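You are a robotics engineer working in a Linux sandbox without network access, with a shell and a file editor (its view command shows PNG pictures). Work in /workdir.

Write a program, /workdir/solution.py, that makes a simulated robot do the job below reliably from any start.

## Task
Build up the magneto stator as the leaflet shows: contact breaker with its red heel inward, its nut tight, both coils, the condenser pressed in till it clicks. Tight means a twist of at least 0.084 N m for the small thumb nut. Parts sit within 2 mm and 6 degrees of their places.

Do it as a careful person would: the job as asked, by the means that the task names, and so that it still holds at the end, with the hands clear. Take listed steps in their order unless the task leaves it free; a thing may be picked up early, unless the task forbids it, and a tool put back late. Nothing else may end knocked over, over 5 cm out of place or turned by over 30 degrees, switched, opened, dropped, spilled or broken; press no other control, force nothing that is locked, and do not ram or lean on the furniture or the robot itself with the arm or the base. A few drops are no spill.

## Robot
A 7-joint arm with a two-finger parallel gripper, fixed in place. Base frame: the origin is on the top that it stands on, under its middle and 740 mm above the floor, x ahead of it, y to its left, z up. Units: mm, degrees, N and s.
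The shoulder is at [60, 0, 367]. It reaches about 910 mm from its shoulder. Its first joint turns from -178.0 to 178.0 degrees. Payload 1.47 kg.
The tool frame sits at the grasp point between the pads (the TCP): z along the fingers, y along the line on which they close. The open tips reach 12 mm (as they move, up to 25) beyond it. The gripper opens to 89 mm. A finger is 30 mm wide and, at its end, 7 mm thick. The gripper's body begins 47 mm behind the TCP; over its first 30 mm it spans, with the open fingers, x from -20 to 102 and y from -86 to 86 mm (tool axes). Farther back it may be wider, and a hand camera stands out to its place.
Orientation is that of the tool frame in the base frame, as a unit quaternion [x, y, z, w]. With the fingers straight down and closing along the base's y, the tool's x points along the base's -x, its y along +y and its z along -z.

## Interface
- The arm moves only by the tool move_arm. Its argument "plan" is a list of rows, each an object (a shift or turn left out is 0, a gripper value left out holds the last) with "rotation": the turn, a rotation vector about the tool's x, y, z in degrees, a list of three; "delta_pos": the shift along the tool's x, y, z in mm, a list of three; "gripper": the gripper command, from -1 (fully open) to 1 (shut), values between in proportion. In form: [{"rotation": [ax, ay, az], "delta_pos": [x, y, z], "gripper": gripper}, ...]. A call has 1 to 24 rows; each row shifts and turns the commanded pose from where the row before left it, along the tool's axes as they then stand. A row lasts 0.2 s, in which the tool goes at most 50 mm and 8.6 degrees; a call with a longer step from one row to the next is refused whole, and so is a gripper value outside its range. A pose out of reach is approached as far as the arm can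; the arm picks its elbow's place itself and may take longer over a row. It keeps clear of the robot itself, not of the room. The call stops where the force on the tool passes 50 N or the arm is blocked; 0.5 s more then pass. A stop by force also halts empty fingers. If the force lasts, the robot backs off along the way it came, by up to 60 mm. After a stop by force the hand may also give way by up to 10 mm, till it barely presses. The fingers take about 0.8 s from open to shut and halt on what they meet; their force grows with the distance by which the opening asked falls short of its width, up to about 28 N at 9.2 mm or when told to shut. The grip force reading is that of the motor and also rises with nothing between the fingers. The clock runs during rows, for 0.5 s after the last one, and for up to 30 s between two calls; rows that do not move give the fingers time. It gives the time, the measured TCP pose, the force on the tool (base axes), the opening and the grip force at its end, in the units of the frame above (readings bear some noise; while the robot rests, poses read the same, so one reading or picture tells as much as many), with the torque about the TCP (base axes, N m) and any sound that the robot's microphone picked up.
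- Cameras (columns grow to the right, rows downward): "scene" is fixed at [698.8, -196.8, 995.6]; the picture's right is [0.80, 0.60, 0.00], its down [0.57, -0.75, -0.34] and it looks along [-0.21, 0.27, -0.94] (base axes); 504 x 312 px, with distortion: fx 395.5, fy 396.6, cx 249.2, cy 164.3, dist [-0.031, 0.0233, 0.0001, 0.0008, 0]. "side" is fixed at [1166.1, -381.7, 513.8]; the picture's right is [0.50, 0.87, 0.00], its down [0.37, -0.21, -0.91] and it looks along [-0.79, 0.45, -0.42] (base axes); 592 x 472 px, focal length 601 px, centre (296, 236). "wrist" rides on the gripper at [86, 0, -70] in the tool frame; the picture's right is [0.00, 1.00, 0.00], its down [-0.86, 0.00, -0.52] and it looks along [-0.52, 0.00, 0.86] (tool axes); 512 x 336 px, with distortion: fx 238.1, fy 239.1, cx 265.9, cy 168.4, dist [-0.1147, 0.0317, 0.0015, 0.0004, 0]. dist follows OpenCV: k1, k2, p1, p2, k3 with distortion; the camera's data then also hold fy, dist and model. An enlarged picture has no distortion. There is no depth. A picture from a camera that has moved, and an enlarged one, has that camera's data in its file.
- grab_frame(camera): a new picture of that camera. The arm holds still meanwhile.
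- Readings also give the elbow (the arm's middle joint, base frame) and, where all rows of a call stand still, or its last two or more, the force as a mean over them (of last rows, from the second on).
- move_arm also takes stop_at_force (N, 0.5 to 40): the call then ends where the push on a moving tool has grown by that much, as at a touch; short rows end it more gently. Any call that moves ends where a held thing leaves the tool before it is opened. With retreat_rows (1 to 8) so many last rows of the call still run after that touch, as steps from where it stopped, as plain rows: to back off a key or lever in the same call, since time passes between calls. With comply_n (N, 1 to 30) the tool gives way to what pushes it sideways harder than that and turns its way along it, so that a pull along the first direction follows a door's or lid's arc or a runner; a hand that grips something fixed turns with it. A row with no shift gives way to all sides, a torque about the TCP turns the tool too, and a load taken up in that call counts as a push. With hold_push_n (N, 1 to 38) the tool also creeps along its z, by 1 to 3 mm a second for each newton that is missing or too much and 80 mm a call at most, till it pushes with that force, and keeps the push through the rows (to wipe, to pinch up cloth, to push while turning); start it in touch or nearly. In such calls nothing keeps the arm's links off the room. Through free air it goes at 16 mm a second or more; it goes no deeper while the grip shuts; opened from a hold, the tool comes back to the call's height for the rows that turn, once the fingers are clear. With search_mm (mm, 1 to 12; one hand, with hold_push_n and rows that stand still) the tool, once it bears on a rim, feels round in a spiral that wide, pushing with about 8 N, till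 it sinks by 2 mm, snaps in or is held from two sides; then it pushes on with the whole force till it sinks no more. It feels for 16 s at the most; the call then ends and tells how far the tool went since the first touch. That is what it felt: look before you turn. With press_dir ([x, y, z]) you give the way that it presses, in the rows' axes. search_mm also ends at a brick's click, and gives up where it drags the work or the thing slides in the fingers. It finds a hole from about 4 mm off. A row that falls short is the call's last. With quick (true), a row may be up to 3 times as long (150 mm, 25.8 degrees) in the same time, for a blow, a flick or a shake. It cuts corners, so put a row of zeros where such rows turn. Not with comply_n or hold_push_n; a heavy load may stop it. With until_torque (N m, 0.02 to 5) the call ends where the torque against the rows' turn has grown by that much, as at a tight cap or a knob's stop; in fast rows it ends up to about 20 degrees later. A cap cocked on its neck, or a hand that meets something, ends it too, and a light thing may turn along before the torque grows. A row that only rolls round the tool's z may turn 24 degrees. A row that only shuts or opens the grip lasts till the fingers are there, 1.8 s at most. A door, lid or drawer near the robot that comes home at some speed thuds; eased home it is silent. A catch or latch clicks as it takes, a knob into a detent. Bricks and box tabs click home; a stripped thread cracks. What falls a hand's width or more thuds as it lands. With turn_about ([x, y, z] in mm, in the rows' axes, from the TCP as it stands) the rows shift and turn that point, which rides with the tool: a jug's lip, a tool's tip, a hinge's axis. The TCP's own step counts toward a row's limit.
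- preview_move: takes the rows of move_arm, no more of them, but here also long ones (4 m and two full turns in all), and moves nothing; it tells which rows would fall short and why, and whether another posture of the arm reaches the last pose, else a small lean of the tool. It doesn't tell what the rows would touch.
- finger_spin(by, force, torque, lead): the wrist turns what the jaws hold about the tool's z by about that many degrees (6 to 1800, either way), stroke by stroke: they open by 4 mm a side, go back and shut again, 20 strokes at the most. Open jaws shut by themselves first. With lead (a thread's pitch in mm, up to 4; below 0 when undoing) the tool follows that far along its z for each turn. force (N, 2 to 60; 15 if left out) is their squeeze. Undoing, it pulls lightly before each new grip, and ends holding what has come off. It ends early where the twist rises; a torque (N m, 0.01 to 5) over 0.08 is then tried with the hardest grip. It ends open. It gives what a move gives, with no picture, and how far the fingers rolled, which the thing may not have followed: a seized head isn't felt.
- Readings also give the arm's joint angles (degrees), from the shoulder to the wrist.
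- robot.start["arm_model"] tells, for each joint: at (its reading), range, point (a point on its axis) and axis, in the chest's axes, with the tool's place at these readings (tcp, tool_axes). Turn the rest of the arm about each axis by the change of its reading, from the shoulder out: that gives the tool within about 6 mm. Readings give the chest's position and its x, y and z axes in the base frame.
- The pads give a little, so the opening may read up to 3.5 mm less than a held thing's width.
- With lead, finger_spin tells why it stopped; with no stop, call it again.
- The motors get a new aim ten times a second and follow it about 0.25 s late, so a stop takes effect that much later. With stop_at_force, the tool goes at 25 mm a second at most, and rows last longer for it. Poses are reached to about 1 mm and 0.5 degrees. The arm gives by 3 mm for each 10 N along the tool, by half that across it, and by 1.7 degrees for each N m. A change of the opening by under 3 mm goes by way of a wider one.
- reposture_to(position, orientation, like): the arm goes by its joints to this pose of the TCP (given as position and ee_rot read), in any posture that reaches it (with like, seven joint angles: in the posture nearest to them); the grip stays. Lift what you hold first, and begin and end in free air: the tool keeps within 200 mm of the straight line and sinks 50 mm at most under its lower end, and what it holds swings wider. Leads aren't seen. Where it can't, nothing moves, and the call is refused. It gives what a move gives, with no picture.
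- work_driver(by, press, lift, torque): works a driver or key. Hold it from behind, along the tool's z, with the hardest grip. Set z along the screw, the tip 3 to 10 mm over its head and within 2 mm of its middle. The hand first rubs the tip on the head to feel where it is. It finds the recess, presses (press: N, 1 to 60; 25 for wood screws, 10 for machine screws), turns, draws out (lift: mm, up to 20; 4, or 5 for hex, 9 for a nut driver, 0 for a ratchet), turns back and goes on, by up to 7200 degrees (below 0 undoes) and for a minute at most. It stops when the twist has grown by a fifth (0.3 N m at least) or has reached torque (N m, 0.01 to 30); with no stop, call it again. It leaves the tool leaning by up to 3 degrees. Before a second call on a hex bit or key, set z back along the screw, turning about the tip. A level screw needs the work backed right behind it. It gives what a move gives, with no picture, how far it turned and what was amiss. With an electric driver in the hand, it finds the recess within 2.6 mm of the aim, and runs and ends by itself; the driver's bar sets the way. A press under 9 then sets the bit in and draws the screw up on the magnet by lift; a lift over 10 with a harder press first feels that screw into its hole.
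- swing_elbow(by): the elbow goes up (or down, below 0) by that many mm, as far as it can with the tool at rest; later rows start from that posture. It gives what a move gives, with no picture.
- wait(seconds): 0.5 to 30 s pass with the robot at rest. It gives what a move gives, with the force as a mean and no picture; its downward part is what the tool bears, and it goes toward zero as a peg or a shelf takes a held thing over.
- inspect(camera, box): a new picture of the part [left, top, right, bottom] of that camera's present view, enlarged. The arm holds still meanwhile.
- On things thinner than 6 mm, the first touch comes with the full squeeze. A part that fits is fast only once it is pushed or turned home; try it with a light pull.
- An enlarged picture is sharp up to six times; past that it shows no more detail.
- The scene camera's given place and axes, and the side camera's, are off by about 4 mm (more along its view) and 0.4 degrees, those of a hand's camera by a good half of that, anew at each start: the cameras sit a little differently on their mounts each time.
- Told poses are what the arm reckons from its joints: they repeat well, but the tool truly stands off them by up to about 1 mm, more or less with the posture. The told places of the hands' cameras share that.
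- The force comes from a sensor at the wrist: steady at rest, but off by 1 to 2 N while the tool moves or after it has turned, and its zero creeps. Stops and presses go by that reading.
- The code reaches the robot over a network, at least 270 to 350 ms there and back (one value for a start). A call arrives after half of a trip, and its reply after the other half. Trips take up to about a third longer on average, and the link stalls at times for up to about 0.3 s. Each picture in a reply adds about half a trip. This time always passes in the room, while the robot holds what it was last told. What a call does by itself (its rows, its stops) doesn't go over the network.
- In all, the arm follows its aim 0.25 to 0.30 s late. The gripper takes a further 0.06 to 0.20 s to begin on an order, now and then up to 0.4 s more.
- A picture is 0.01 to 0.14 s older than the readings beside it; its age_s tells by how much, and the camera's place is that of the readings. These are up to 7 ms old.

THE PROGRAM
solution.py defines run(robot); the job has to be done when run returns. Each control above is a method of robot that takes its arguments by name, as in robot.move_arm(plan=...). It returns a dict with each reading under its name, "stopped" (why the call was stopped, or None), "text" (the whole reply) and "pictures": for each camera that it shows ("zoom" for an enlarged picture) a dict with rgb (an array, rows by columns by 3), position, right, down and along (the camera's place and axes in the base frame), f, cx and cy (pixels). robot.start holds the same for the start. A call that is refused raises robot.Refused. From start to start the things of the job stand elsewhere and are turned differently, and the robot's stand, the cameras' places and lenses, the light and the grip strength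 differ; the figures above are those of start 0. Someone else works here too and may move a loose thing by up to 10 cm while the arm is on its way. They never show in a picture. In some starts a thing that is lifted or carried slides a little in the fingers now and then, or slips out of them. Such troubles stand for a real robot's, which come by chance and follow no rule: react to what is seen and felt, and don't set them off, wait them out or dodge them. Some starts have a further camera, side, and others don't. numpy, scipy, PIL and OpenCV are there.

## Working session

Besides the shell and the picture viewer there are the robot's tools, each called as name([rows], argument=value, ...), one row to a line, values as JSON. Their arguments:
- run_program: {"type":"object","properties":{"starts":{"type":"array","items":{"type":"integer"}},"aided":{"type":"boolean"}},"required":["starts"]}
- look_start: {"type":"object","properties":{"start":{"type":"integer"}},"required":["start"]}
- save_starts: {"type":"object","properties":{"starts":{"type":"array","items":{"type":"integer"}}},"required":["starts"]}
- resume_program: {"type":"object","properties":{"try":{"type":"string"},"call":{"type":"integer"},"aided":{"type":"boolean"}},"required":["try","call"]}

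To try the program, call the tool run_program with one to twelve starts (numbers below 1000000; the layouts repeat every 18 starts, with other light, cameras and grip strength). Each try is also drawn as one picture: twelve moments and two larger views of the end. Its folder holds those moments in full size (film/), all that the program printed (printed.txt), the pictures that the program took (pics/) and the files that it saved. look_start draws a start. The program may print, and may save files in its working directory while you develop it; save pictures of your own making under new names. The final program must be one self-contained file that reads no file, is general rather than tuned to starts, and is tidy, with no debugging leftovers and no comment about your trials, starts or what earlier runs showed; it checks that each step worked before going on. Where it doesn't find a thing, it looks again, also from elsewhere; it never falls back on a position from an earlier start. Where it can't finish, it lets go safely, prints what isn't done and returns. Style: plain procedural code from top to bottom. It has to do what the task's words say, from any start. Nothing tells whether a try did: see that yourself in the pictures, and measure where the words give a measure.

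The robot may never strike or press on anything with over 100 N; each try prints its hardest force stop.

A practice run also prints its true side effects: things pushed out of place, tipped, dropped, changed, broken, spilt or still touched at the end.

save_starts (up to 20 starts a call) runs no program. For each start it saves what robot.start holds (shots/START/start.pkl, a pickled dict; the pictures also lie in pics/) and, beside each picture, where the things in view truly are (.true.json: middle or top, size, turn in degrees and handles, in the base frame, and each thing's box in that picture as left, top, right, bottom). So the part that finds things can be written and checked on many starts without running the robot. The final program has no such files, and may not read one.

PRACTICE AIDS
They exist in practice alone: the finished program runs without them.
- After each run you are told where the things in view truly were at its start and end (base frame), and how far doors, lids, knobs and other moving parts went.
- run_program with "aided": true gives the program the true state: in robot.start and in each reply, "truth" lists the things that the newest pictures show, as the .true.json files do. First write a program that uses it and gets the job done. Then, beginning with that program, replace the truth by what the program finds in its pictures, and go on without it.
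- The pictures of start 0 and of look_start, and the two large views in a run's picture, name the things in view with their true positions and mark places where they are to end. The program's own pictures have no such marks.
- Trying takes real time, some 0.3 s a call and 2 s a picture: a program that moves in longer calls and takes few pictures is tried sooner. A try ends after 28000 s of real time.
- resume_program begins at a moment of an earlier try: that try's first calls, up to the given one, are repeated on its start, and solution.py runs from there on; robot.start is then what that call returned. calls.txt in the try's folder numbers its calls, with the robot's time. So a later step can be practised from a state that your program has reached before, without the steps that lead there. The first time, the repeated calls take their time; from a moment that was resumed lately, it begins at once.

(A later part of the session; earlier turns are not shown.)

run_program(starts=[12,13,14,15,16,17], aided=true)

```text
start 12: the program ran to its end; ended at 25 s after 20 calls; force stops 0; side effects: none; picture: runs/007_start12/film.png
truly, at the start (base frame, mm): stator plate middle [469.0, 100.0, 26.0], turned -107.0 degrees; ignition coil middle [259.0, 340.0, 30.0], turned -85.0 degrees; lighting coil middle [740.0, 258.0, 30.0], turned 133.0 degrees; contact breaker middle [249.0, 232.0, 32.0], turned 12.0 degrees; small thumb nut middle [245.0, 305.0, 31.0], turned 4.0 degrees; condenser middle [633.0, 304.0, 34.0], turned 65.0 degrees; stator fittings board middle [707.0, 247.0, 10.0], turned -15.0 degrees; stator parts board middle [212.0, 262.0, 14.0], turned 4.0 degrees
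truly, at the end (base frame, mm): stator plate middle [469.0, 100.0, 26.0], turned -107.0 degrees; ignition coil middle [259.0, 340.0, 30.0], turned -85.0 degrees; lighting coil middle [740.0, 258.0, 30.0], turned 133.0 degrees; contact breaker middle [249.0, 232.0, 32.0], turned 12.0 degrees; small thumb nut middle [245.0, 305.0, 31.0], turned 4.0 degrees; condenser middle [633.0, 304.0, 34.0], turned 65.0 degrees; stator fittings board middle [707.0, 247.0, 10.0], turned -15.0 degrees; stator parts board middle [212.0, 262.0, 14.0], turned 4.0 degrees; stator leaflet middle [360.0, 493.0, 133.0], turned 0.0 degrees
go t 2.4 cmd [525.6  95.2 340. ] err [ 0.4 -0.7  0.1] rot [-0.11 -0.23  0.11] F [0.1, -0.5, -0.9] T [0.04, 0.03, 0.0] op 88.9 0.1 None [-69.4, 35.3, 96.6, 112.0, -36.4, 75.7, -141.0]
like [  13.73   -9.65    0.    125.22    0.01   64.43 -120.01] 1.3567044901580542e-13
repost t 5.3 cmd [469. 100. 340.] err [0.4 0.1 0.5] rot [-0.11  0.05  0.41] F [0.5, -0.3, -0.2] T [0.04, 0.08, -0.01] op 88.9 0.0 None [13.1, -9.6, 0.5, 125.1, 0.2, 64.5, -119.9]
like [ 13.72  -9.66   0.   125.24   0.01  64.43  -0.02] 1.7053025658242404e-13
repost t 9.0 cmd [469. 100. 340.] err [ 0.  -0.1 -0.2] rot [0.1  0.13 0.07] F [0.4, -1.4, 0.0] T [0.18, 0.07, -0.01] op 88.9 0.0 None [9.1, -9.7, 4.3, 125.3, 0.9, 64.3, -0.7]
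like [ 13.74  -9.66   0.   125.24   0.01  64.43 119.99] 4.498071619147064e-13
repost t 12.8 cmd [469. 100. 340.] err [ 0.4  0.3 -0.6] rot [ 0.09  0.07 -0.  ] F [0.1, -0.8, -0.3] T [0.1, 0.02, -0.01] op 88.9 0.0 None [9.2, -9.6, 4.4, 125.3, 0.7, 64.3, 119.5]
like [ 13.74  17.52   0.   139.17   0.02  23.32 119.98] 1.2505552149377763e-12
repost t 15.5 cmd [469. 100. 100.] err [0.4 0.3 0.1] rot [ 0.09  0.07 -0.  ] F [0.2, -0.6, 0.0] T [0.07, 0.04, -0.01] op 88.9 0.1 None [13.3, 17.5, 0.4, 139.1, -0.6, 23.3, 120.4]
like [ 13.73  17.52   0.   139.17   0.02  23.32  -0.03] 1.1084466677857563e-12
repost t 19.7 cmd [469. 100. 100.] err [-0.2 -0.2  0. ] rot [ 0.11  0.01 -0.04] F [0.5, -1.4, 0.3] T [0.18, 0.09, -0.02] op 88.9 0.2 None [11.1, 17.5, 2.4, 139.2, -1.6, 23.3, 1.0]
like [  13.73   17.53    0.    139.16    0.02   23.33 -120.02] 1.1538040689866889e-12
repost t 23.9 cmd [469. 100. 100.] err [ 0.2  0.2 -0.3] rot [0.15 0.06 0.15] F [0.2, -0.5, -0.5] T [0.06, 0.05, 0.0] op 88.9 0.0 None [10.7, 17.7, 2.8, 139.0, -2.0, 23.5, -118.4]

start 13: the program ran to its end; ended at 29 s after 20 calls; force stops 0; side effects: none; picture: runs/007_start13/film.png
truly, at the start (base frame, mm): stator plate middle [474.0, -97.0, 26.0], turned 97.0 degrees; ignition coil middle [205.0, 93.0, 30.0], turned 103.0 degrees; lighting coil middle [648.0, 41.0, 30.0], turned -84.0 degrees; contact breaker middle [277.0, 37.0, 32.0], turned 17.0 degrees; small thumb nut middle [266.0, 108.0, 31.0], turned 9.0 degrees; condenser middle [586.0, 105.0, 34.0], turned -13.0 degrees; stator fittings board middle [669.0, 54.0, 10.0], turned -4.0 degrees; stator parts board middle [237.0, 63.0, 14.0], turned 9.0 degrees; stator leaflet middle [475.0, 310.0, 133.0], turned -9.0 degrees
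truly, at the end (base frame, mm): stator plate middle [386.0, -130.0, 26.0], turned 98.0 degrees; ignition coil middle [205.0, 93.0, 30.0], turned 103.0 degrees; lighting coil middle [648.0, 41.0, 30.0], turned -84.0 degrees; contact breaker middle [277.0, 37.0, 32.0], turned 17.0 degrees; small thumb nut middle [266.0, 108.0, 31.0], turned 9.0 degrees; condenser middle [586.0, 105.0, 34.0], turned -13.0 degrees; stator fittings board middle [669.0, 54.0, 10.0], turned -4.0 degrees; stator parts board middle [237.0, 63.0, 14.0], turned 9.0 degrees; stator leaflet middle [475.0, 310.0, 133.0], turned -9.0 degrees
go t 2.6 cmd [461.6 -35.  340. ] err [-0.1 -0.2  0.3] rot [0. 0. 0.] F [-0.1, -0.1, 0.0] T [0.01, -0.02, 0.0] op 88.9 0.0 None [84.2, 57.8, -114.3, 124.2, 50.4, 89.3, 133.1]
like [ -13.19   -8.85    0.    124.39   -0.     64.45 -120.01] 1.1368683772161603e-13
repost t 8.6 cmd [474. -97. 340.] err [0.2 0.4 0.1] rot [ 0.    0.   -0.02] F [0.1, -0.5, 0.0] T [0.06, 0.0, 0.0] op 88.9 0.0 None [-9.8, -8.8, -3.1, 124.3, -0.6, 64.5, -119.5]
like [-13.18  -8.83   0.   124.37  -0.    64.45   0.  ] 2.7464212081486595e-13
repost t 12.4 cmd [474. -97. 340.] err [ 0.3 -0.1 -0.3] rot [ 0.1  -0.13 -0.09] F [-0.1, -0.2, 0.3] T [0.01, -0.03, 0.0] op 88.9 0.0 None [-16.9, -8.7, 3.5, 124.2, 0.7, 64.6, -0.7]
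like [-13.2   -8.82   0.   124.37  -0.    64.45 119.99] 1.1368683772161603e-13
repost t 16.3 cmd [474. -97. 340.] err [ 0.4  0.3 -0.1] rot [ 0.09 -0.21  0.04] F [0.0, -0.4, 0.1] T [0.05, 0.0, 0.0] op 88.9 0.0 None [-18.1, -9.0, 4.7, 124.5, 0.9, 64.2, 119.3]
like [-13.2   18.08   0.   138.24  -0.    23.69 119.99] 9.094947017729282e-13
repost t 19.1 cmd [474. -97. 100.] err [-0.1 -0.2  0. ] rot [ 0.05 -0.11 -0.11] F [0.2, -0.1, 0.1] T [0.0, 0.02, 0.01] op 88.9 0.1 None [-16.6, 18.0, 3.1, 138.3, -2.2, 23.5, 121.4]
like [-13.19  18.07   0.   138.24  -0.    23.68   0.01] 1.4210854715202004e-12
repost t 23.5 cmd [474. -97. 100.] err [-0.1  0.3  0. ] rot [0.01 0.11 0.14] F [0.1, -0.5, 0.1] T [0.06, 0.02, 0.0] op 88.9 0.0 None [-14.0, 18.0, 0.8, 138.4, -0.5, 23.5, 0.5]
like [ -13.2    18.06    0.    138.26   -0.     23.68 -120.  ] 1.1512186941658566e-12
repost t 27.8 cmd [474. -97. 100.] err [-0.3  0.3 -0.4] rot [ 0.    0.   -0.18] F [0.0, -0.4, 0.2] T [0.05, 0.0, 0.0] op 88.9 0.1 None [-15.9, 18.1, 2.5, 138.3, -2.0, 23.7, -118.7]

start 14: the program ran to its end; ended at 29 s after 20 calls; force stops 0; side effects: none; picture: runs/007_start14/film.png
truly, at the start (base frame, mm): stator plate middle [453.0, 178.0, 26.0], turned -125.0 degrees; ignition coil middle [723.0, 355.0, 30.0], turned 42.0 degrees; lighting coil middle [405.0, 24.0, 30.0], turned 29.0 degrees; contact breaker middle [607.0, 310.0, 32.0], turned -128.0 degrees; small thumb nut middle [657.0, 257.0, 31.0], turned -136.0 degrees; condenser middle [373.0, -10.0, 34.0], turned -146.0 degrees; stator leaflet middle [661.0, -56.0, 133.0], turned -127.0 degrees; stator fittings board middle [348.0, 2.0, 10.0], turned -141.0 degrees
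truly, at the end (base frame, mm): stator plate middle [453.0, 178.0, 26.0], turned -125.0 degrees; ignition coil middle [723.0, 355.0, 30.0], turned 42.0 degrees; lighting coil middle [405.0, 24.0, 30.0], turned 29.0 degrees; contact breaker middle [607.0, 310.0, 32.0], turned -128.0 degrees; small thumb nut middle [657.0, 257.0, 31.0], turned -136.0 degrees; condenser middle [373.0, -10.0, 34.0], turned -146.0 degrees; stator fittings board middle [348.0, 2.0, 10.0], turned -141.0 degrees; stator parts board middle [654.0, 310.0, 14.0], turned -136.0 degrees; stator leaflet middle [661.0, -56.0, 133.0], turned -127.0 degrees
go t 2.5 cmd [ 488.2 -173.1  340. ] err [-0.2  0.1  0.7] rot [-0.   -0.11 -0.  ] F [-0.1, 0.3, -0.1] T [-0.06, -0.01, 0.0] op 88.8 0.1 None [-12.4, -2.2, -9.5, 117.2, -0.3, 64.7, 158.3]
like [  24.35   -7.67    0.    123.19    0.01   64.49 -120.01] 2.2737367544323206e-13
repost t 8.9 cmd [453. 178. 340.] err [-0.1  0.1  0. ] rot [-0.07 -0.22 -0.1 ] F [0.6, -1.3, -1.0] T [0.2, 0.09, -0.01] op 88.8 0.0 None [19.9, -7.7, 4.4, 123.3, 0.5, 64.4, -120.5]
like [ 24.37  -7.67   0.   123.19   0.01  64.49   0.  ] 2.2737367544323206e-13
repost t 12.8 cmd [453. 178. 340.] err [ 0.1 -0.1 -0.4] rot [ 0.16 -0.2  -0.23] F [1.6, -4.2, -3.0] T [0.65, 0.25, -0.01] op 88.8 0.1 None [18.8, -7.5, 5.3, 123.0, 0.9, 64.7, -1.0]
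like [ 24.36  -7.65   0.   123.17   0.01  64.49 119.99] 1.6757971065442388e-13
repost t 16.6 cmd [453. 178. 340.] err [0.  0.2 0. ] rot [ 0.08 -0.08 -0.04] F [1.0, -3.2, -2.1] T [0.48, 0.15, 0.0] op 88.8 0.0 None [23.1, -7.8, 1.3, 123.3, 0.2, 64.3, 119.8]
like [ 24.36  18.84   0.   136.95   0.01  24.22 120.  ] 3.979039320256561e-13
repost t 19.4 cmd [453. 178. 100.] err [ 0.  -0.2 -0.7] rot [ 0.    0.   -0.12] F [0.8, -3.0, -1.9] T [0.48, 0.12, 0.0] op 88.8 0.2 None [22.8, 18.9, 1.4, 137.0, -1.0, 24.1, 120.6]
like [ 24.37  18.83   0.   136.97   0.    24.21   0.  ] 6.821210263296962e-13
repost t 23.7 cmd [453. 178. 100.] err [ 0.3 -0.1  0.4] rot [ 0.02 -0.11 -0.12] F [1.4, -4.4, -2.6] T [0.67, 0.2, -0.01] op 88.8 0.1 None [22.4, 18.9, 1.8, 136.8, -1.3, 24.4, 0.8]
like [  24.35   18.83    0.    136.97    0.01   24.21 -120.01] 1.4685355022693746e-12
repost t 28.0 cmd [453. 178. 100.] err [-0.1  0.2  0. ] rot [ 0.   0.  -0.1] F [0.2, -1.3, -0.9] T [0.2, 0.03, 0.01] op 88.8 0.0 None [23.0, 18.8, 1.3, 137.0, -1.1, 24.2, -119.3]

start 15: the program ran to its end; ended at 27 s after 20 calls; force stops 0; side effects: none; picture: runs/007_start15/film.png
truly, at the start (base frame, mm): stator plate middle [466.0, 131.0, 26.0], turned 101.0 degrees; ignition coil middle [211.0, 10.0, 30.0], turned 119.0 degrees; lighting coil middle [701.0, 90.0, 30.0], turned 150.0 degrees; contact breaker middle [299.0, 64.0, 32.0], turned 24.0 degrees; small thumb nut middle [279.0, 134.0, 31.0], turned 16.0 degrees; condenser middle [614.0, 40.0, 34.0], turned -166.0 degrees; stator leaflet middle [449.0, 331.0, 133.0], turned -3.0 degrees; stator parts board middle [257.0, 86.0, 14.0], turned 16.0 degrees; stator fittings board middle [678.0, 99.0, 10.0], turned -8.0 degrees
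truly, at the end (base frame, mm): stator plate middle [466.0, 131.0, 26.0], turned 101.0 degrees; ignition coil middle [211.0, 10.0, 30.0], turned 119.0 degrees; lighting coil middle [701.0, 90.0, 30.0], turned 150.0 degrees; contact breaker middle [299.0, 64.0, 32.0], turned 24.0 degrees; small thumb nut middle [279.0, 134.0, 31.0], turned 16.0 degrees; condenser middle [614.0, 40.0, 34.0], turned -166.0 degrees; stator leaflet middle [449.0, 331.0, 133.0], turned -3.0 degrees; stator fittings board middle [678.0, 99.0, 10.0], turned -8.0 degrees; stator parts board middle [257.0, 86.0, 14.0], turned 16.0 degrees
go t 2.8 cmd [373.3 242.6 340. ] err [0.1 0.2 0.8] rot [-0.11 -0.11  0.  ] F [0.3, 0.1, 0.1] T [-0.02, 0.05, 0.01] op 88.7 0.1 None [37.0, -14.6, 0.7, 129.9, 0.2, 64.5, -142.4]
like [  17.89   -8.58    0.    124.14   -0.     64.45 -120.  ] 6.502929390616955e-14
repost t 5.1 cmd [466. 131. 340.] err [-0.4  0.9 -0.1] rot [-0.08 -0.21  0.19] F [0.1, 0.3, 0.1] T [0.02, 0.0, 0.04] op 88.7 0.0 None [18.4, -8.7, -0.4, 124.3, -0.2, 64.3, -119.6]
like [ 17.9   -8.58   0.   124.13  -0.    64.45   0.  ] 2.8421709430404007e-13
repost t 9.9 cmd [466. 131. 340.] err [ 0.   0.5 -0.5] rot [-0.13  0.1  -0.18] F [-0.4, 0.3, -0.1] T [0.12, -0.11, 0.09] op 88.7 0.0 None [16.1, -8.6, 1.8, 124.2, 0.2, 64.3, -0.3]
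like [ 17.89  -8.58   0.   124.13  -0.    64.45 120.  ] 7.594739479434655e-14
repost t 13.9 cmd [466. 131. 340.] err [0.  0.5 0. ] rot [ 0.02  0.16 -0.1 ] F [-0.5, 0.2, -0.2] T [0.08, -0.1, 0.07] op 88.7 0.1 None [13.3, -8.5, 4.5, 124.0, 0.6, 64.6, 119.5]
like [ 17.89  18.23   0.   137.98  -0.    23.79 120.  ] 7.958078640513122e-13
repost t 17.0 cmd [466. 131. 100.] err [-0.6  0.  -0.3] rot [-0.22  0.27 -0.19] F [-0.3, 0.1, 0.2] T [0.09, -0.07, 0.06] op 88.7 0.1 None [18.2, 18.3, -0.2, 137.8, -0.1, 24.2, 120.0]
like [ 17.9   18.23   0.   137.98  -0.    23.79   0.  ] 7.958078640513122e-13
repost t 21.6 cmd [466. 131. 100.] err [ 0.1 -0.2 -0.5] rot [ 0.    0.   -0.06] F [-0.4, 0.0, 0.2] T [0.18, -0.11, 0.1] op 88.7 0.0 None [17.9, 18.3, 0.0, 138.0, -0.1, 23.7, 0.0]
like [  17.89   18.22    0.    137.99   -0.     23.79 -120.  ] 3.410605131648481e-13
repost t 26.1 cmd [466. 131. 100.] err [ 0.1  0.1 -0.4] rot [-0.07  0.15 -0.03] F [-0.3, 0.2, 0.2] T [0.04, -0.07, 0.04] op 88.7 0.1 None [13.8, 18.4, 3.7, 137.9, -2.5, 23.8, -118.3]

start 16: the program ran to its end; ended at 29 s after 20 calls; force stops 0; side effects: none; picture: runs/007_start16/film.png
truly, at the start (base frame, mm): stator plate middle [456.0, -250.0, 26.0], turned 128.0 degrees; ignition coil middle [274.0, -55.0, 30.0], turned 52.0 degrees; lighting coil middle [605.0, -516.0, 30.0], turned 8.0 degrees; contact breaker middle [252.0, -184.0, 32.0], turned -47.0 degrees; small thumb nut middle [311.0, -142.0, 31.0], turned -55.0 degrees; condenser middle [508.0, -447.0, 34.0], turned -112.0 degrees; stator parts board middle [259.0, -137.0, 14.0], turned -55.0 degrees; stator fittings board middle [584.0, -435.0, 10.0], turned -38.0 degrees; stator leaflet middle [665.0, -159.0, 133.0],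 turned -38.0 degrees
truly, at the end (base frame, mm): stator plate middle [456.0, -250.0, 26.0], turned 128.0 degrees; ignition coil middle [274.0, -55.0, 30.0], turned 52.0 degrees; lighting coil middle [605.0, -516.0, 30.0], turned 8.0 degrees; contact breaker middle [252.0, -184.0, 32.0], turned -47.0 degrees; small thumb nut middle [311.0, -142.0, 31.0], turned -55.0 degrees; condenser middle [508.0, -447.0, 34.0], turned -112.0 degrees; stator leaflet middle [665.0, -159.0, 133.0], turned -38.0 degrees; stator fittings board middle [584.0, -435.0, 10.0], turned -38.0 degrees; stator parts board middle [259.0, -137.0, 14.0], turned -55.0 degrees
go t 2.4 cmd [ 322.3 -326.5  340. ] err [0.2 0.  0.2] rot [ 0.11 -0.11  0.  ] F [0.1, 0.0, 0.4] T [-0.01, 0.02, -0.01] op 88.8 0.0 None [-54.2, -10.2, 2.8, 125.8, 0.6, 64.2, 128.3]
like [ -32.26   -0.66    0.    115.55   -0.     65.12 -120.  ] 3.1444094217427183e-13
repost t 8.3 cmd [ 456. -250.  340.] err [0.1 0.  0. ] rot [0.   0.16 0.  ] F [0.3, 0.1, -0.9] T [-0.02, 0.05, -0.01] op 88.8 0.1 None [-30.6, -0.6, -1.7, 115.4, 0.1, 65.3, -120.1]
like [-32.27  -0.67   0.   115.57  -0.    65.12  -0.01] 2.2737367544323206e-13
repost t 12.2 cmd [ 456. -250.  340.] err [ 0.1 -0.3 -0.1] rot [ 0.14  0.08 -0.11] F [1.3, -0.4, -0.9] T [0.04, 0.2, -0.01] op 88.8 0.0 None [-29.8, -0.7, -2.5, 115.6, 0.1, 65.0, -0.2]
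like [-32.26  -0.69   0.   115.58  -0.    65.12 120.01] 5.664061074185333e-14
repost t 16.1 cmd [ 456. -250.  340.] err [ 0.   0.2 -0.4] rot [ 0.    0.   -0.03] F [0.3, -0.2, -0.7] T [0.02, 0.04, 0.0] op 88.8 0.0 None [-29.3, -0.7, -2.9, 115.6, 0.0, 65.1, 119.9]
like [-32.26  23.55   0.   128.91   0.    27.55 120.  ] 1.7053025658242404e-13
repost t 19.1 cmd [ 456. -250.  100.] err [-0.4  0.2 -0.1] rot [-0.11 -0.03 -0.14] F [0.0, 0.0, 0.0] T [-0.01, -0.02, 0.0] op 88.8 0.1 None [-31.9, 23.6, -0.4, 128.9, 0.5, 27.6, 119.5]
like [-32.27  23.56   0.   128.9    0.    27.56  -0.01] 2.2737367544323206e-13
repost t 23.4 cmd [ 456. -250.  100.] err [0.  0.  0.2] rot [-0.11  0.03  0.15] F [1.1, -0.5, -0.5] T [0.05, 0.17, -0.01] op 88.8 0.0 None [-31.8, 23.5, -0.4, 128.9, 0.2, 27.6, 0.1]
like [ -32.26   23.57    0.    128.88    0.     27.56 -120.  ] 2.2737367544323206e-13
repost t 27.8 cmd [ 456. -250.  100.] err [-0.1  0.1 -0.3] rot [-0.08 -0.08  0.  ] F [0.6, 0.0, -0.5] T [-0.01, 0.09, -0.01] op 88.8 0.0 None [-32.7, 23.6, 0.4, 129.1, -0.4, 27.2, -119.6]

start 17: the program ran to its end; ended at 25 s after 20 calls; force stops 0; side effects: none; picture: runs/007_start17/film.png
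truly, at the start (base frame, mm): stator plate middle [463.0, 115.0, 26.0], turned 73.0 degrees; ignition coil middle [224.0, 107.0, 30.0], turned 24.0 degrees; lighting coil middle [696.0, 111.0, 30.0], turned 115.0 degrees; contact breaker middle [299.0, 108.0, 32.0], turned 10.0 degrees; small thumb nut middle [298.0, 181.0, 31.0], turned 2.0 degrees; condenser middle [625.0, 228.0, 34.0], turned 141.0 degrees; stator leaflet middle [426.0, 422.0, 133.0], turned -6.0 degrees; stator parts board middle [264.0, 140.0, 14.0], turned 2.0 degrees
truly, at the end (base frame, mm): stator plate middle [463.0, 115.0, 26.0], turned 73.0 degrees; ignition coil middle [224.0, 107.0, 30.0], turned 24.0 degrees; lighting coil middle [696.0, 111.0, 30.0], turned 115.0 degrees; contact breaker middle [299.0, 108.0, 32.0], turned 10.0 degrees; small thumb nut middle [298.0, 181.0, 31.0], turned 2.0 degrees; condenser middle [625.0, 228.0, 34.0], turned 141.0 degrees; stator parts board middle [264.0, 140.0, 14.0], turned 2.0 degrees; stator fittings board middle [685.0, 171.0, 10.0], turned -4.0 degrees; stator leaflet middle [426.0, 422.0, 133.0], turned -6.0 degrees
go t 2.2 cmd [406.9 346.5 340. ] err [-0.1  0.  -0.3] rot [ 0.11 -0.   -0.  ] F [-0.3, -0.1, 0.4] T [0.02, -0.05, -0.01] op 88.8 0.1 None [38.7, 3.5, 6.4, 110.8, -0.4, 65.8, -134.6]
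like [  15.92  -10.03    0.    125.59    0.     64.45 -120.  ] 2.2737367544323206e-13
repost t 4.4 cmd [463. 115. 340.] err [-0.2  1.7 -0.2] rot [ 0.17 -0.19 -0.02] F [0.3, 0.2, 0.2] T [0.0, 0.02, -0.03] op 88.8 0.0 None [16.8, -10.0, -0.4, 125.6, -0.3, 64.4, -119.5]
like [ 15.93 -10.04   0.   125.59   0.    64.45   0.01] 9.913444772578825e-14
repost t 9.0 cmd [463. 115. 340.] err [ 0.2  0.  -0.5] rot [-0.11 -0.02 -0.17] F [0.4, 0.7, 0.3] T [-0.01, 0.03, -0.06] op 88.8 0.1 None [12.1, -10.0, 3.7, 125.6, 0.6, 64.3, -0.7]
like [ 15.93 -10.03   0.   125.59   0.    64.45 120.01] 1.413800745674075e-13
repost t 12.8 cmd [463. 115. 340.] err [ 0.  -0.1 -0.1] rot [-0.02 -0.16 -0.18] F [0.2, 0.1, 0.2] T [0.04, 0.01, -0.05] op 88.8 0.0 None [12.5, -10.1, 3.2, 125.7, 0.7, 64.4, 119.2]
like [ 15.93  17.27   0.   139.56  -0.    23.17 120.01] 3.410605131648481e-12
repost t 15.5 cmd [463. 115. 100.] err [0.1 0.1 0.1] rot [-0.09 -0.07 -0.27] F [0.0, 0.2, 0.6] T [0.03, -0.01, -0.05] op 88.8 0.0 None [12.8, 17.3, 2.8, 139.5, -1.9, 23.2, 121.1]
like [ 15.93  17.26   0.   139.57  -0.    23.17   0.01] 1.2505552149377763e-12
repost t 19.7 cmd [463. 115. 100.] err [-0.2  0.  -0.3] rot [ 0.02 -0.11 -0.28] F [0.3, 0.5, 0.4] T [0.01, 0.01, -0.07] op 88.8 0.0 None [14.4, 17.3, 1.4, 139.5, -1.1, 23.3, 0.6]
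like [  15.92   17.27    0.    139.57   -0.     23.17 -120.  ] 2.1600499167107046e-12
repost t 24.0 cmd [463. 115. 100.] err [ 0.5 -0.1 -0.4] rot [-0.19 -0.17 -0.17] F [0.1, 0.0, 0.3] T [0.03, 0.0, -0.02] op 88.8 0.0 None [12.5, 17.3, 3.1, 139.7, -2.5, 22.8, -118.4]
```

```bash
cd /workdir
cat > truth.py <<'EOF'
import pickle,glob,json
LEAF={0:(435,336,2),1:(533,512,-10),2:(505,516,-9),3:(400,437,2),4:(431,327,0),5:(645,384,8),6:(531,307,10),7:(502,330,-88),8:(72,595,49),9:(456,359,3),10:(398,427,2),11:(452,427,-6),12:(360,493,0),13:(475,310,-9),14:(661,-56,-127),15:(449,331,-3),16:(665,-159,-38),17:(426,422,-6)}
def things(i):
    d={}
    for f in glob.glob(f'shots/{i%18}/pics/*.true.json'):
        for t in json.load(open(f))['things']: d[t['name']]=t
    return d
def log(i): return pickle.load(open(glob.glob(f'runs/00[67]_start{i}/log.pkl')[0],'rb'))
EOF
python3 - <<'EOF'
import truth,cv2,numpy as np
o=[]
for i in (0,2,3,8,12,16):
    L=truth.log(i); f=[l for l in L if l['tag']=='fingers']; ov=[l for l in L if l['tag']=='over']
    ims=[f[0]['pic']['rgb'],f[2]['pic']['rgb'],ov[1]['pic']['rgb']]
    o.append(np.hstack([cv2.resize(m[...,::-1],(448,294)) for m in ims]))
cv2.imwrite('my/a.png',np.vstack(o))
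for i in range(18):
    T=truth.things(i); x,y,a=truth.LEAF[i]; a=np.radians(a); R=np.array([[np.cos(a),np.sin(a)],[-np.sin(a),np.cos(a)]])
    print(i,[(n[:4],tuple((R@(np.array(t['centre'][:2])-[x,y])+[0,96]).round().astype(int).tolist())) for n,t in sorted(T.items()) if 'board' not in n and 'leaf' not in n])
EOF
```

```text
0 [('cond', (202, -176)), ('cont', (-149, -185)), ('igni', (-259, -101)), ('ligh', (306, -103)), ('smal', (-147, -112)), ('stat', (59, -265))]
1 [('cond', (190, -64)), ('cont', (-191, -236)), ('igni', (-281, -276)), ('ligh', (221, -143)), ('smal', (-223, -172)), ('stat', (-28, -207))]
2 [('cond', (209, -165)), ('cont', (-212, -244)), ('igni', (-306, -225)), ('ligh', (236, -79)), ('smal', (-216, -172)), ('stat', (1, -249))]
3 [('cond', (322, -196)), ('cont', (-107, -187)), ('igni', (-192, -100)), ('ligh', (379, -95)), ('smal', (-87, -118)), ('stat', (99, -214))]
4 [('cond', (197, -213)), ('cont', (-134, -187)), ('igni', (-162, -114)), ('ligh', (291, -140)), ('smal', (-109, -119)), ('stat', (86, -128))]
5 [('cond', (33, -85)), ('cont', (-356, -105)), ('igni', (-417, -34)), ('ligh', (88, -191)), ('smal', (-355, -33)), ('stat', (-172, -160))]
6 [('cond', (49, -245)), ('cont', (-257, -157)), ('igni', (-295, -84)), ('ligh', (121, -120)), ('smal', (-229, -90)), ('stat', (-55, -131))]
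7 [('cond', (185, -177)), ('cont', (-325, -205)), ('igni', (-389, -139)), ('ligh', (164, -117)), ('smal', (-287, -142)), ('stat', (-120, -210))]
8 [('cond', (292, -115)), ('cont', (-192, -163)), ('igni', (-286, -75)), ('ligh', (240, -188)), ('smal', (-182, -91)), ('stat', (-22, -109))]
9 [('cond', (203, -110)), ('cont', (-158, -169)), ('igni', (-232, -111)), ('ligh', (314, -219)), ('smal', (-149, -97)), ('stat', (40, -133))]
10 [('cond', (358, -175)), ('cont', (-119, -157)), ('igni', (-192, -44)), ('ligh', (259, -167)), ('smal', (-105, -85)), ('stat', (54, -226))]
11 [('cond', (258, -149)), ('cont', (-133, -200)), ('igni', (-214, -115)), ('ligh', (289, -55)), ('smal', (-128, -128)), ('stat', (93, -170))]
12 [('cond', (273, -93)), ('cont', (-111, -165)), ('igni', (-101, -57)), ('ligh', (380, -139)), ('smal', (-115, -92)), ('stat', (109, -297))]
13 [('cond', (142, -89)), ('cont', (-153, -205)), ('igni', (-233, -161)), ('ligh', (213, -143)), ('smal', (-175, -136)), ('stat', (63, -306))]
14 [('cond', (137, -162)), ('cont', (-260, -167)), ('igni', (-366, -102)), ('ligh', (90, -157)), ('smal', (-248, -96)), ('stat', (-62, -211))]
15 [('cond', (180, -186)), ('cont', (-136, -178)), ('igni', (-221, -237)), ('ligh', (264, -131)), ('smal', (-159, -110)), ('stat', (27, -103))]
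16 [('cond', (54, -228)), ('cont', (-310, -178)), ('igni', (-372, -63)), ('ligh', (173, -222)), ('smal', (-289, -109)), ('stat', (-109, -104))]
17 [('cond', (218, -76)), ('cont', (-93, -230)), ('igni', (-168, -238)), ('ligh', (301, -185)), ('smal', (-102, -157)), ('stat', (69, -205))]
```

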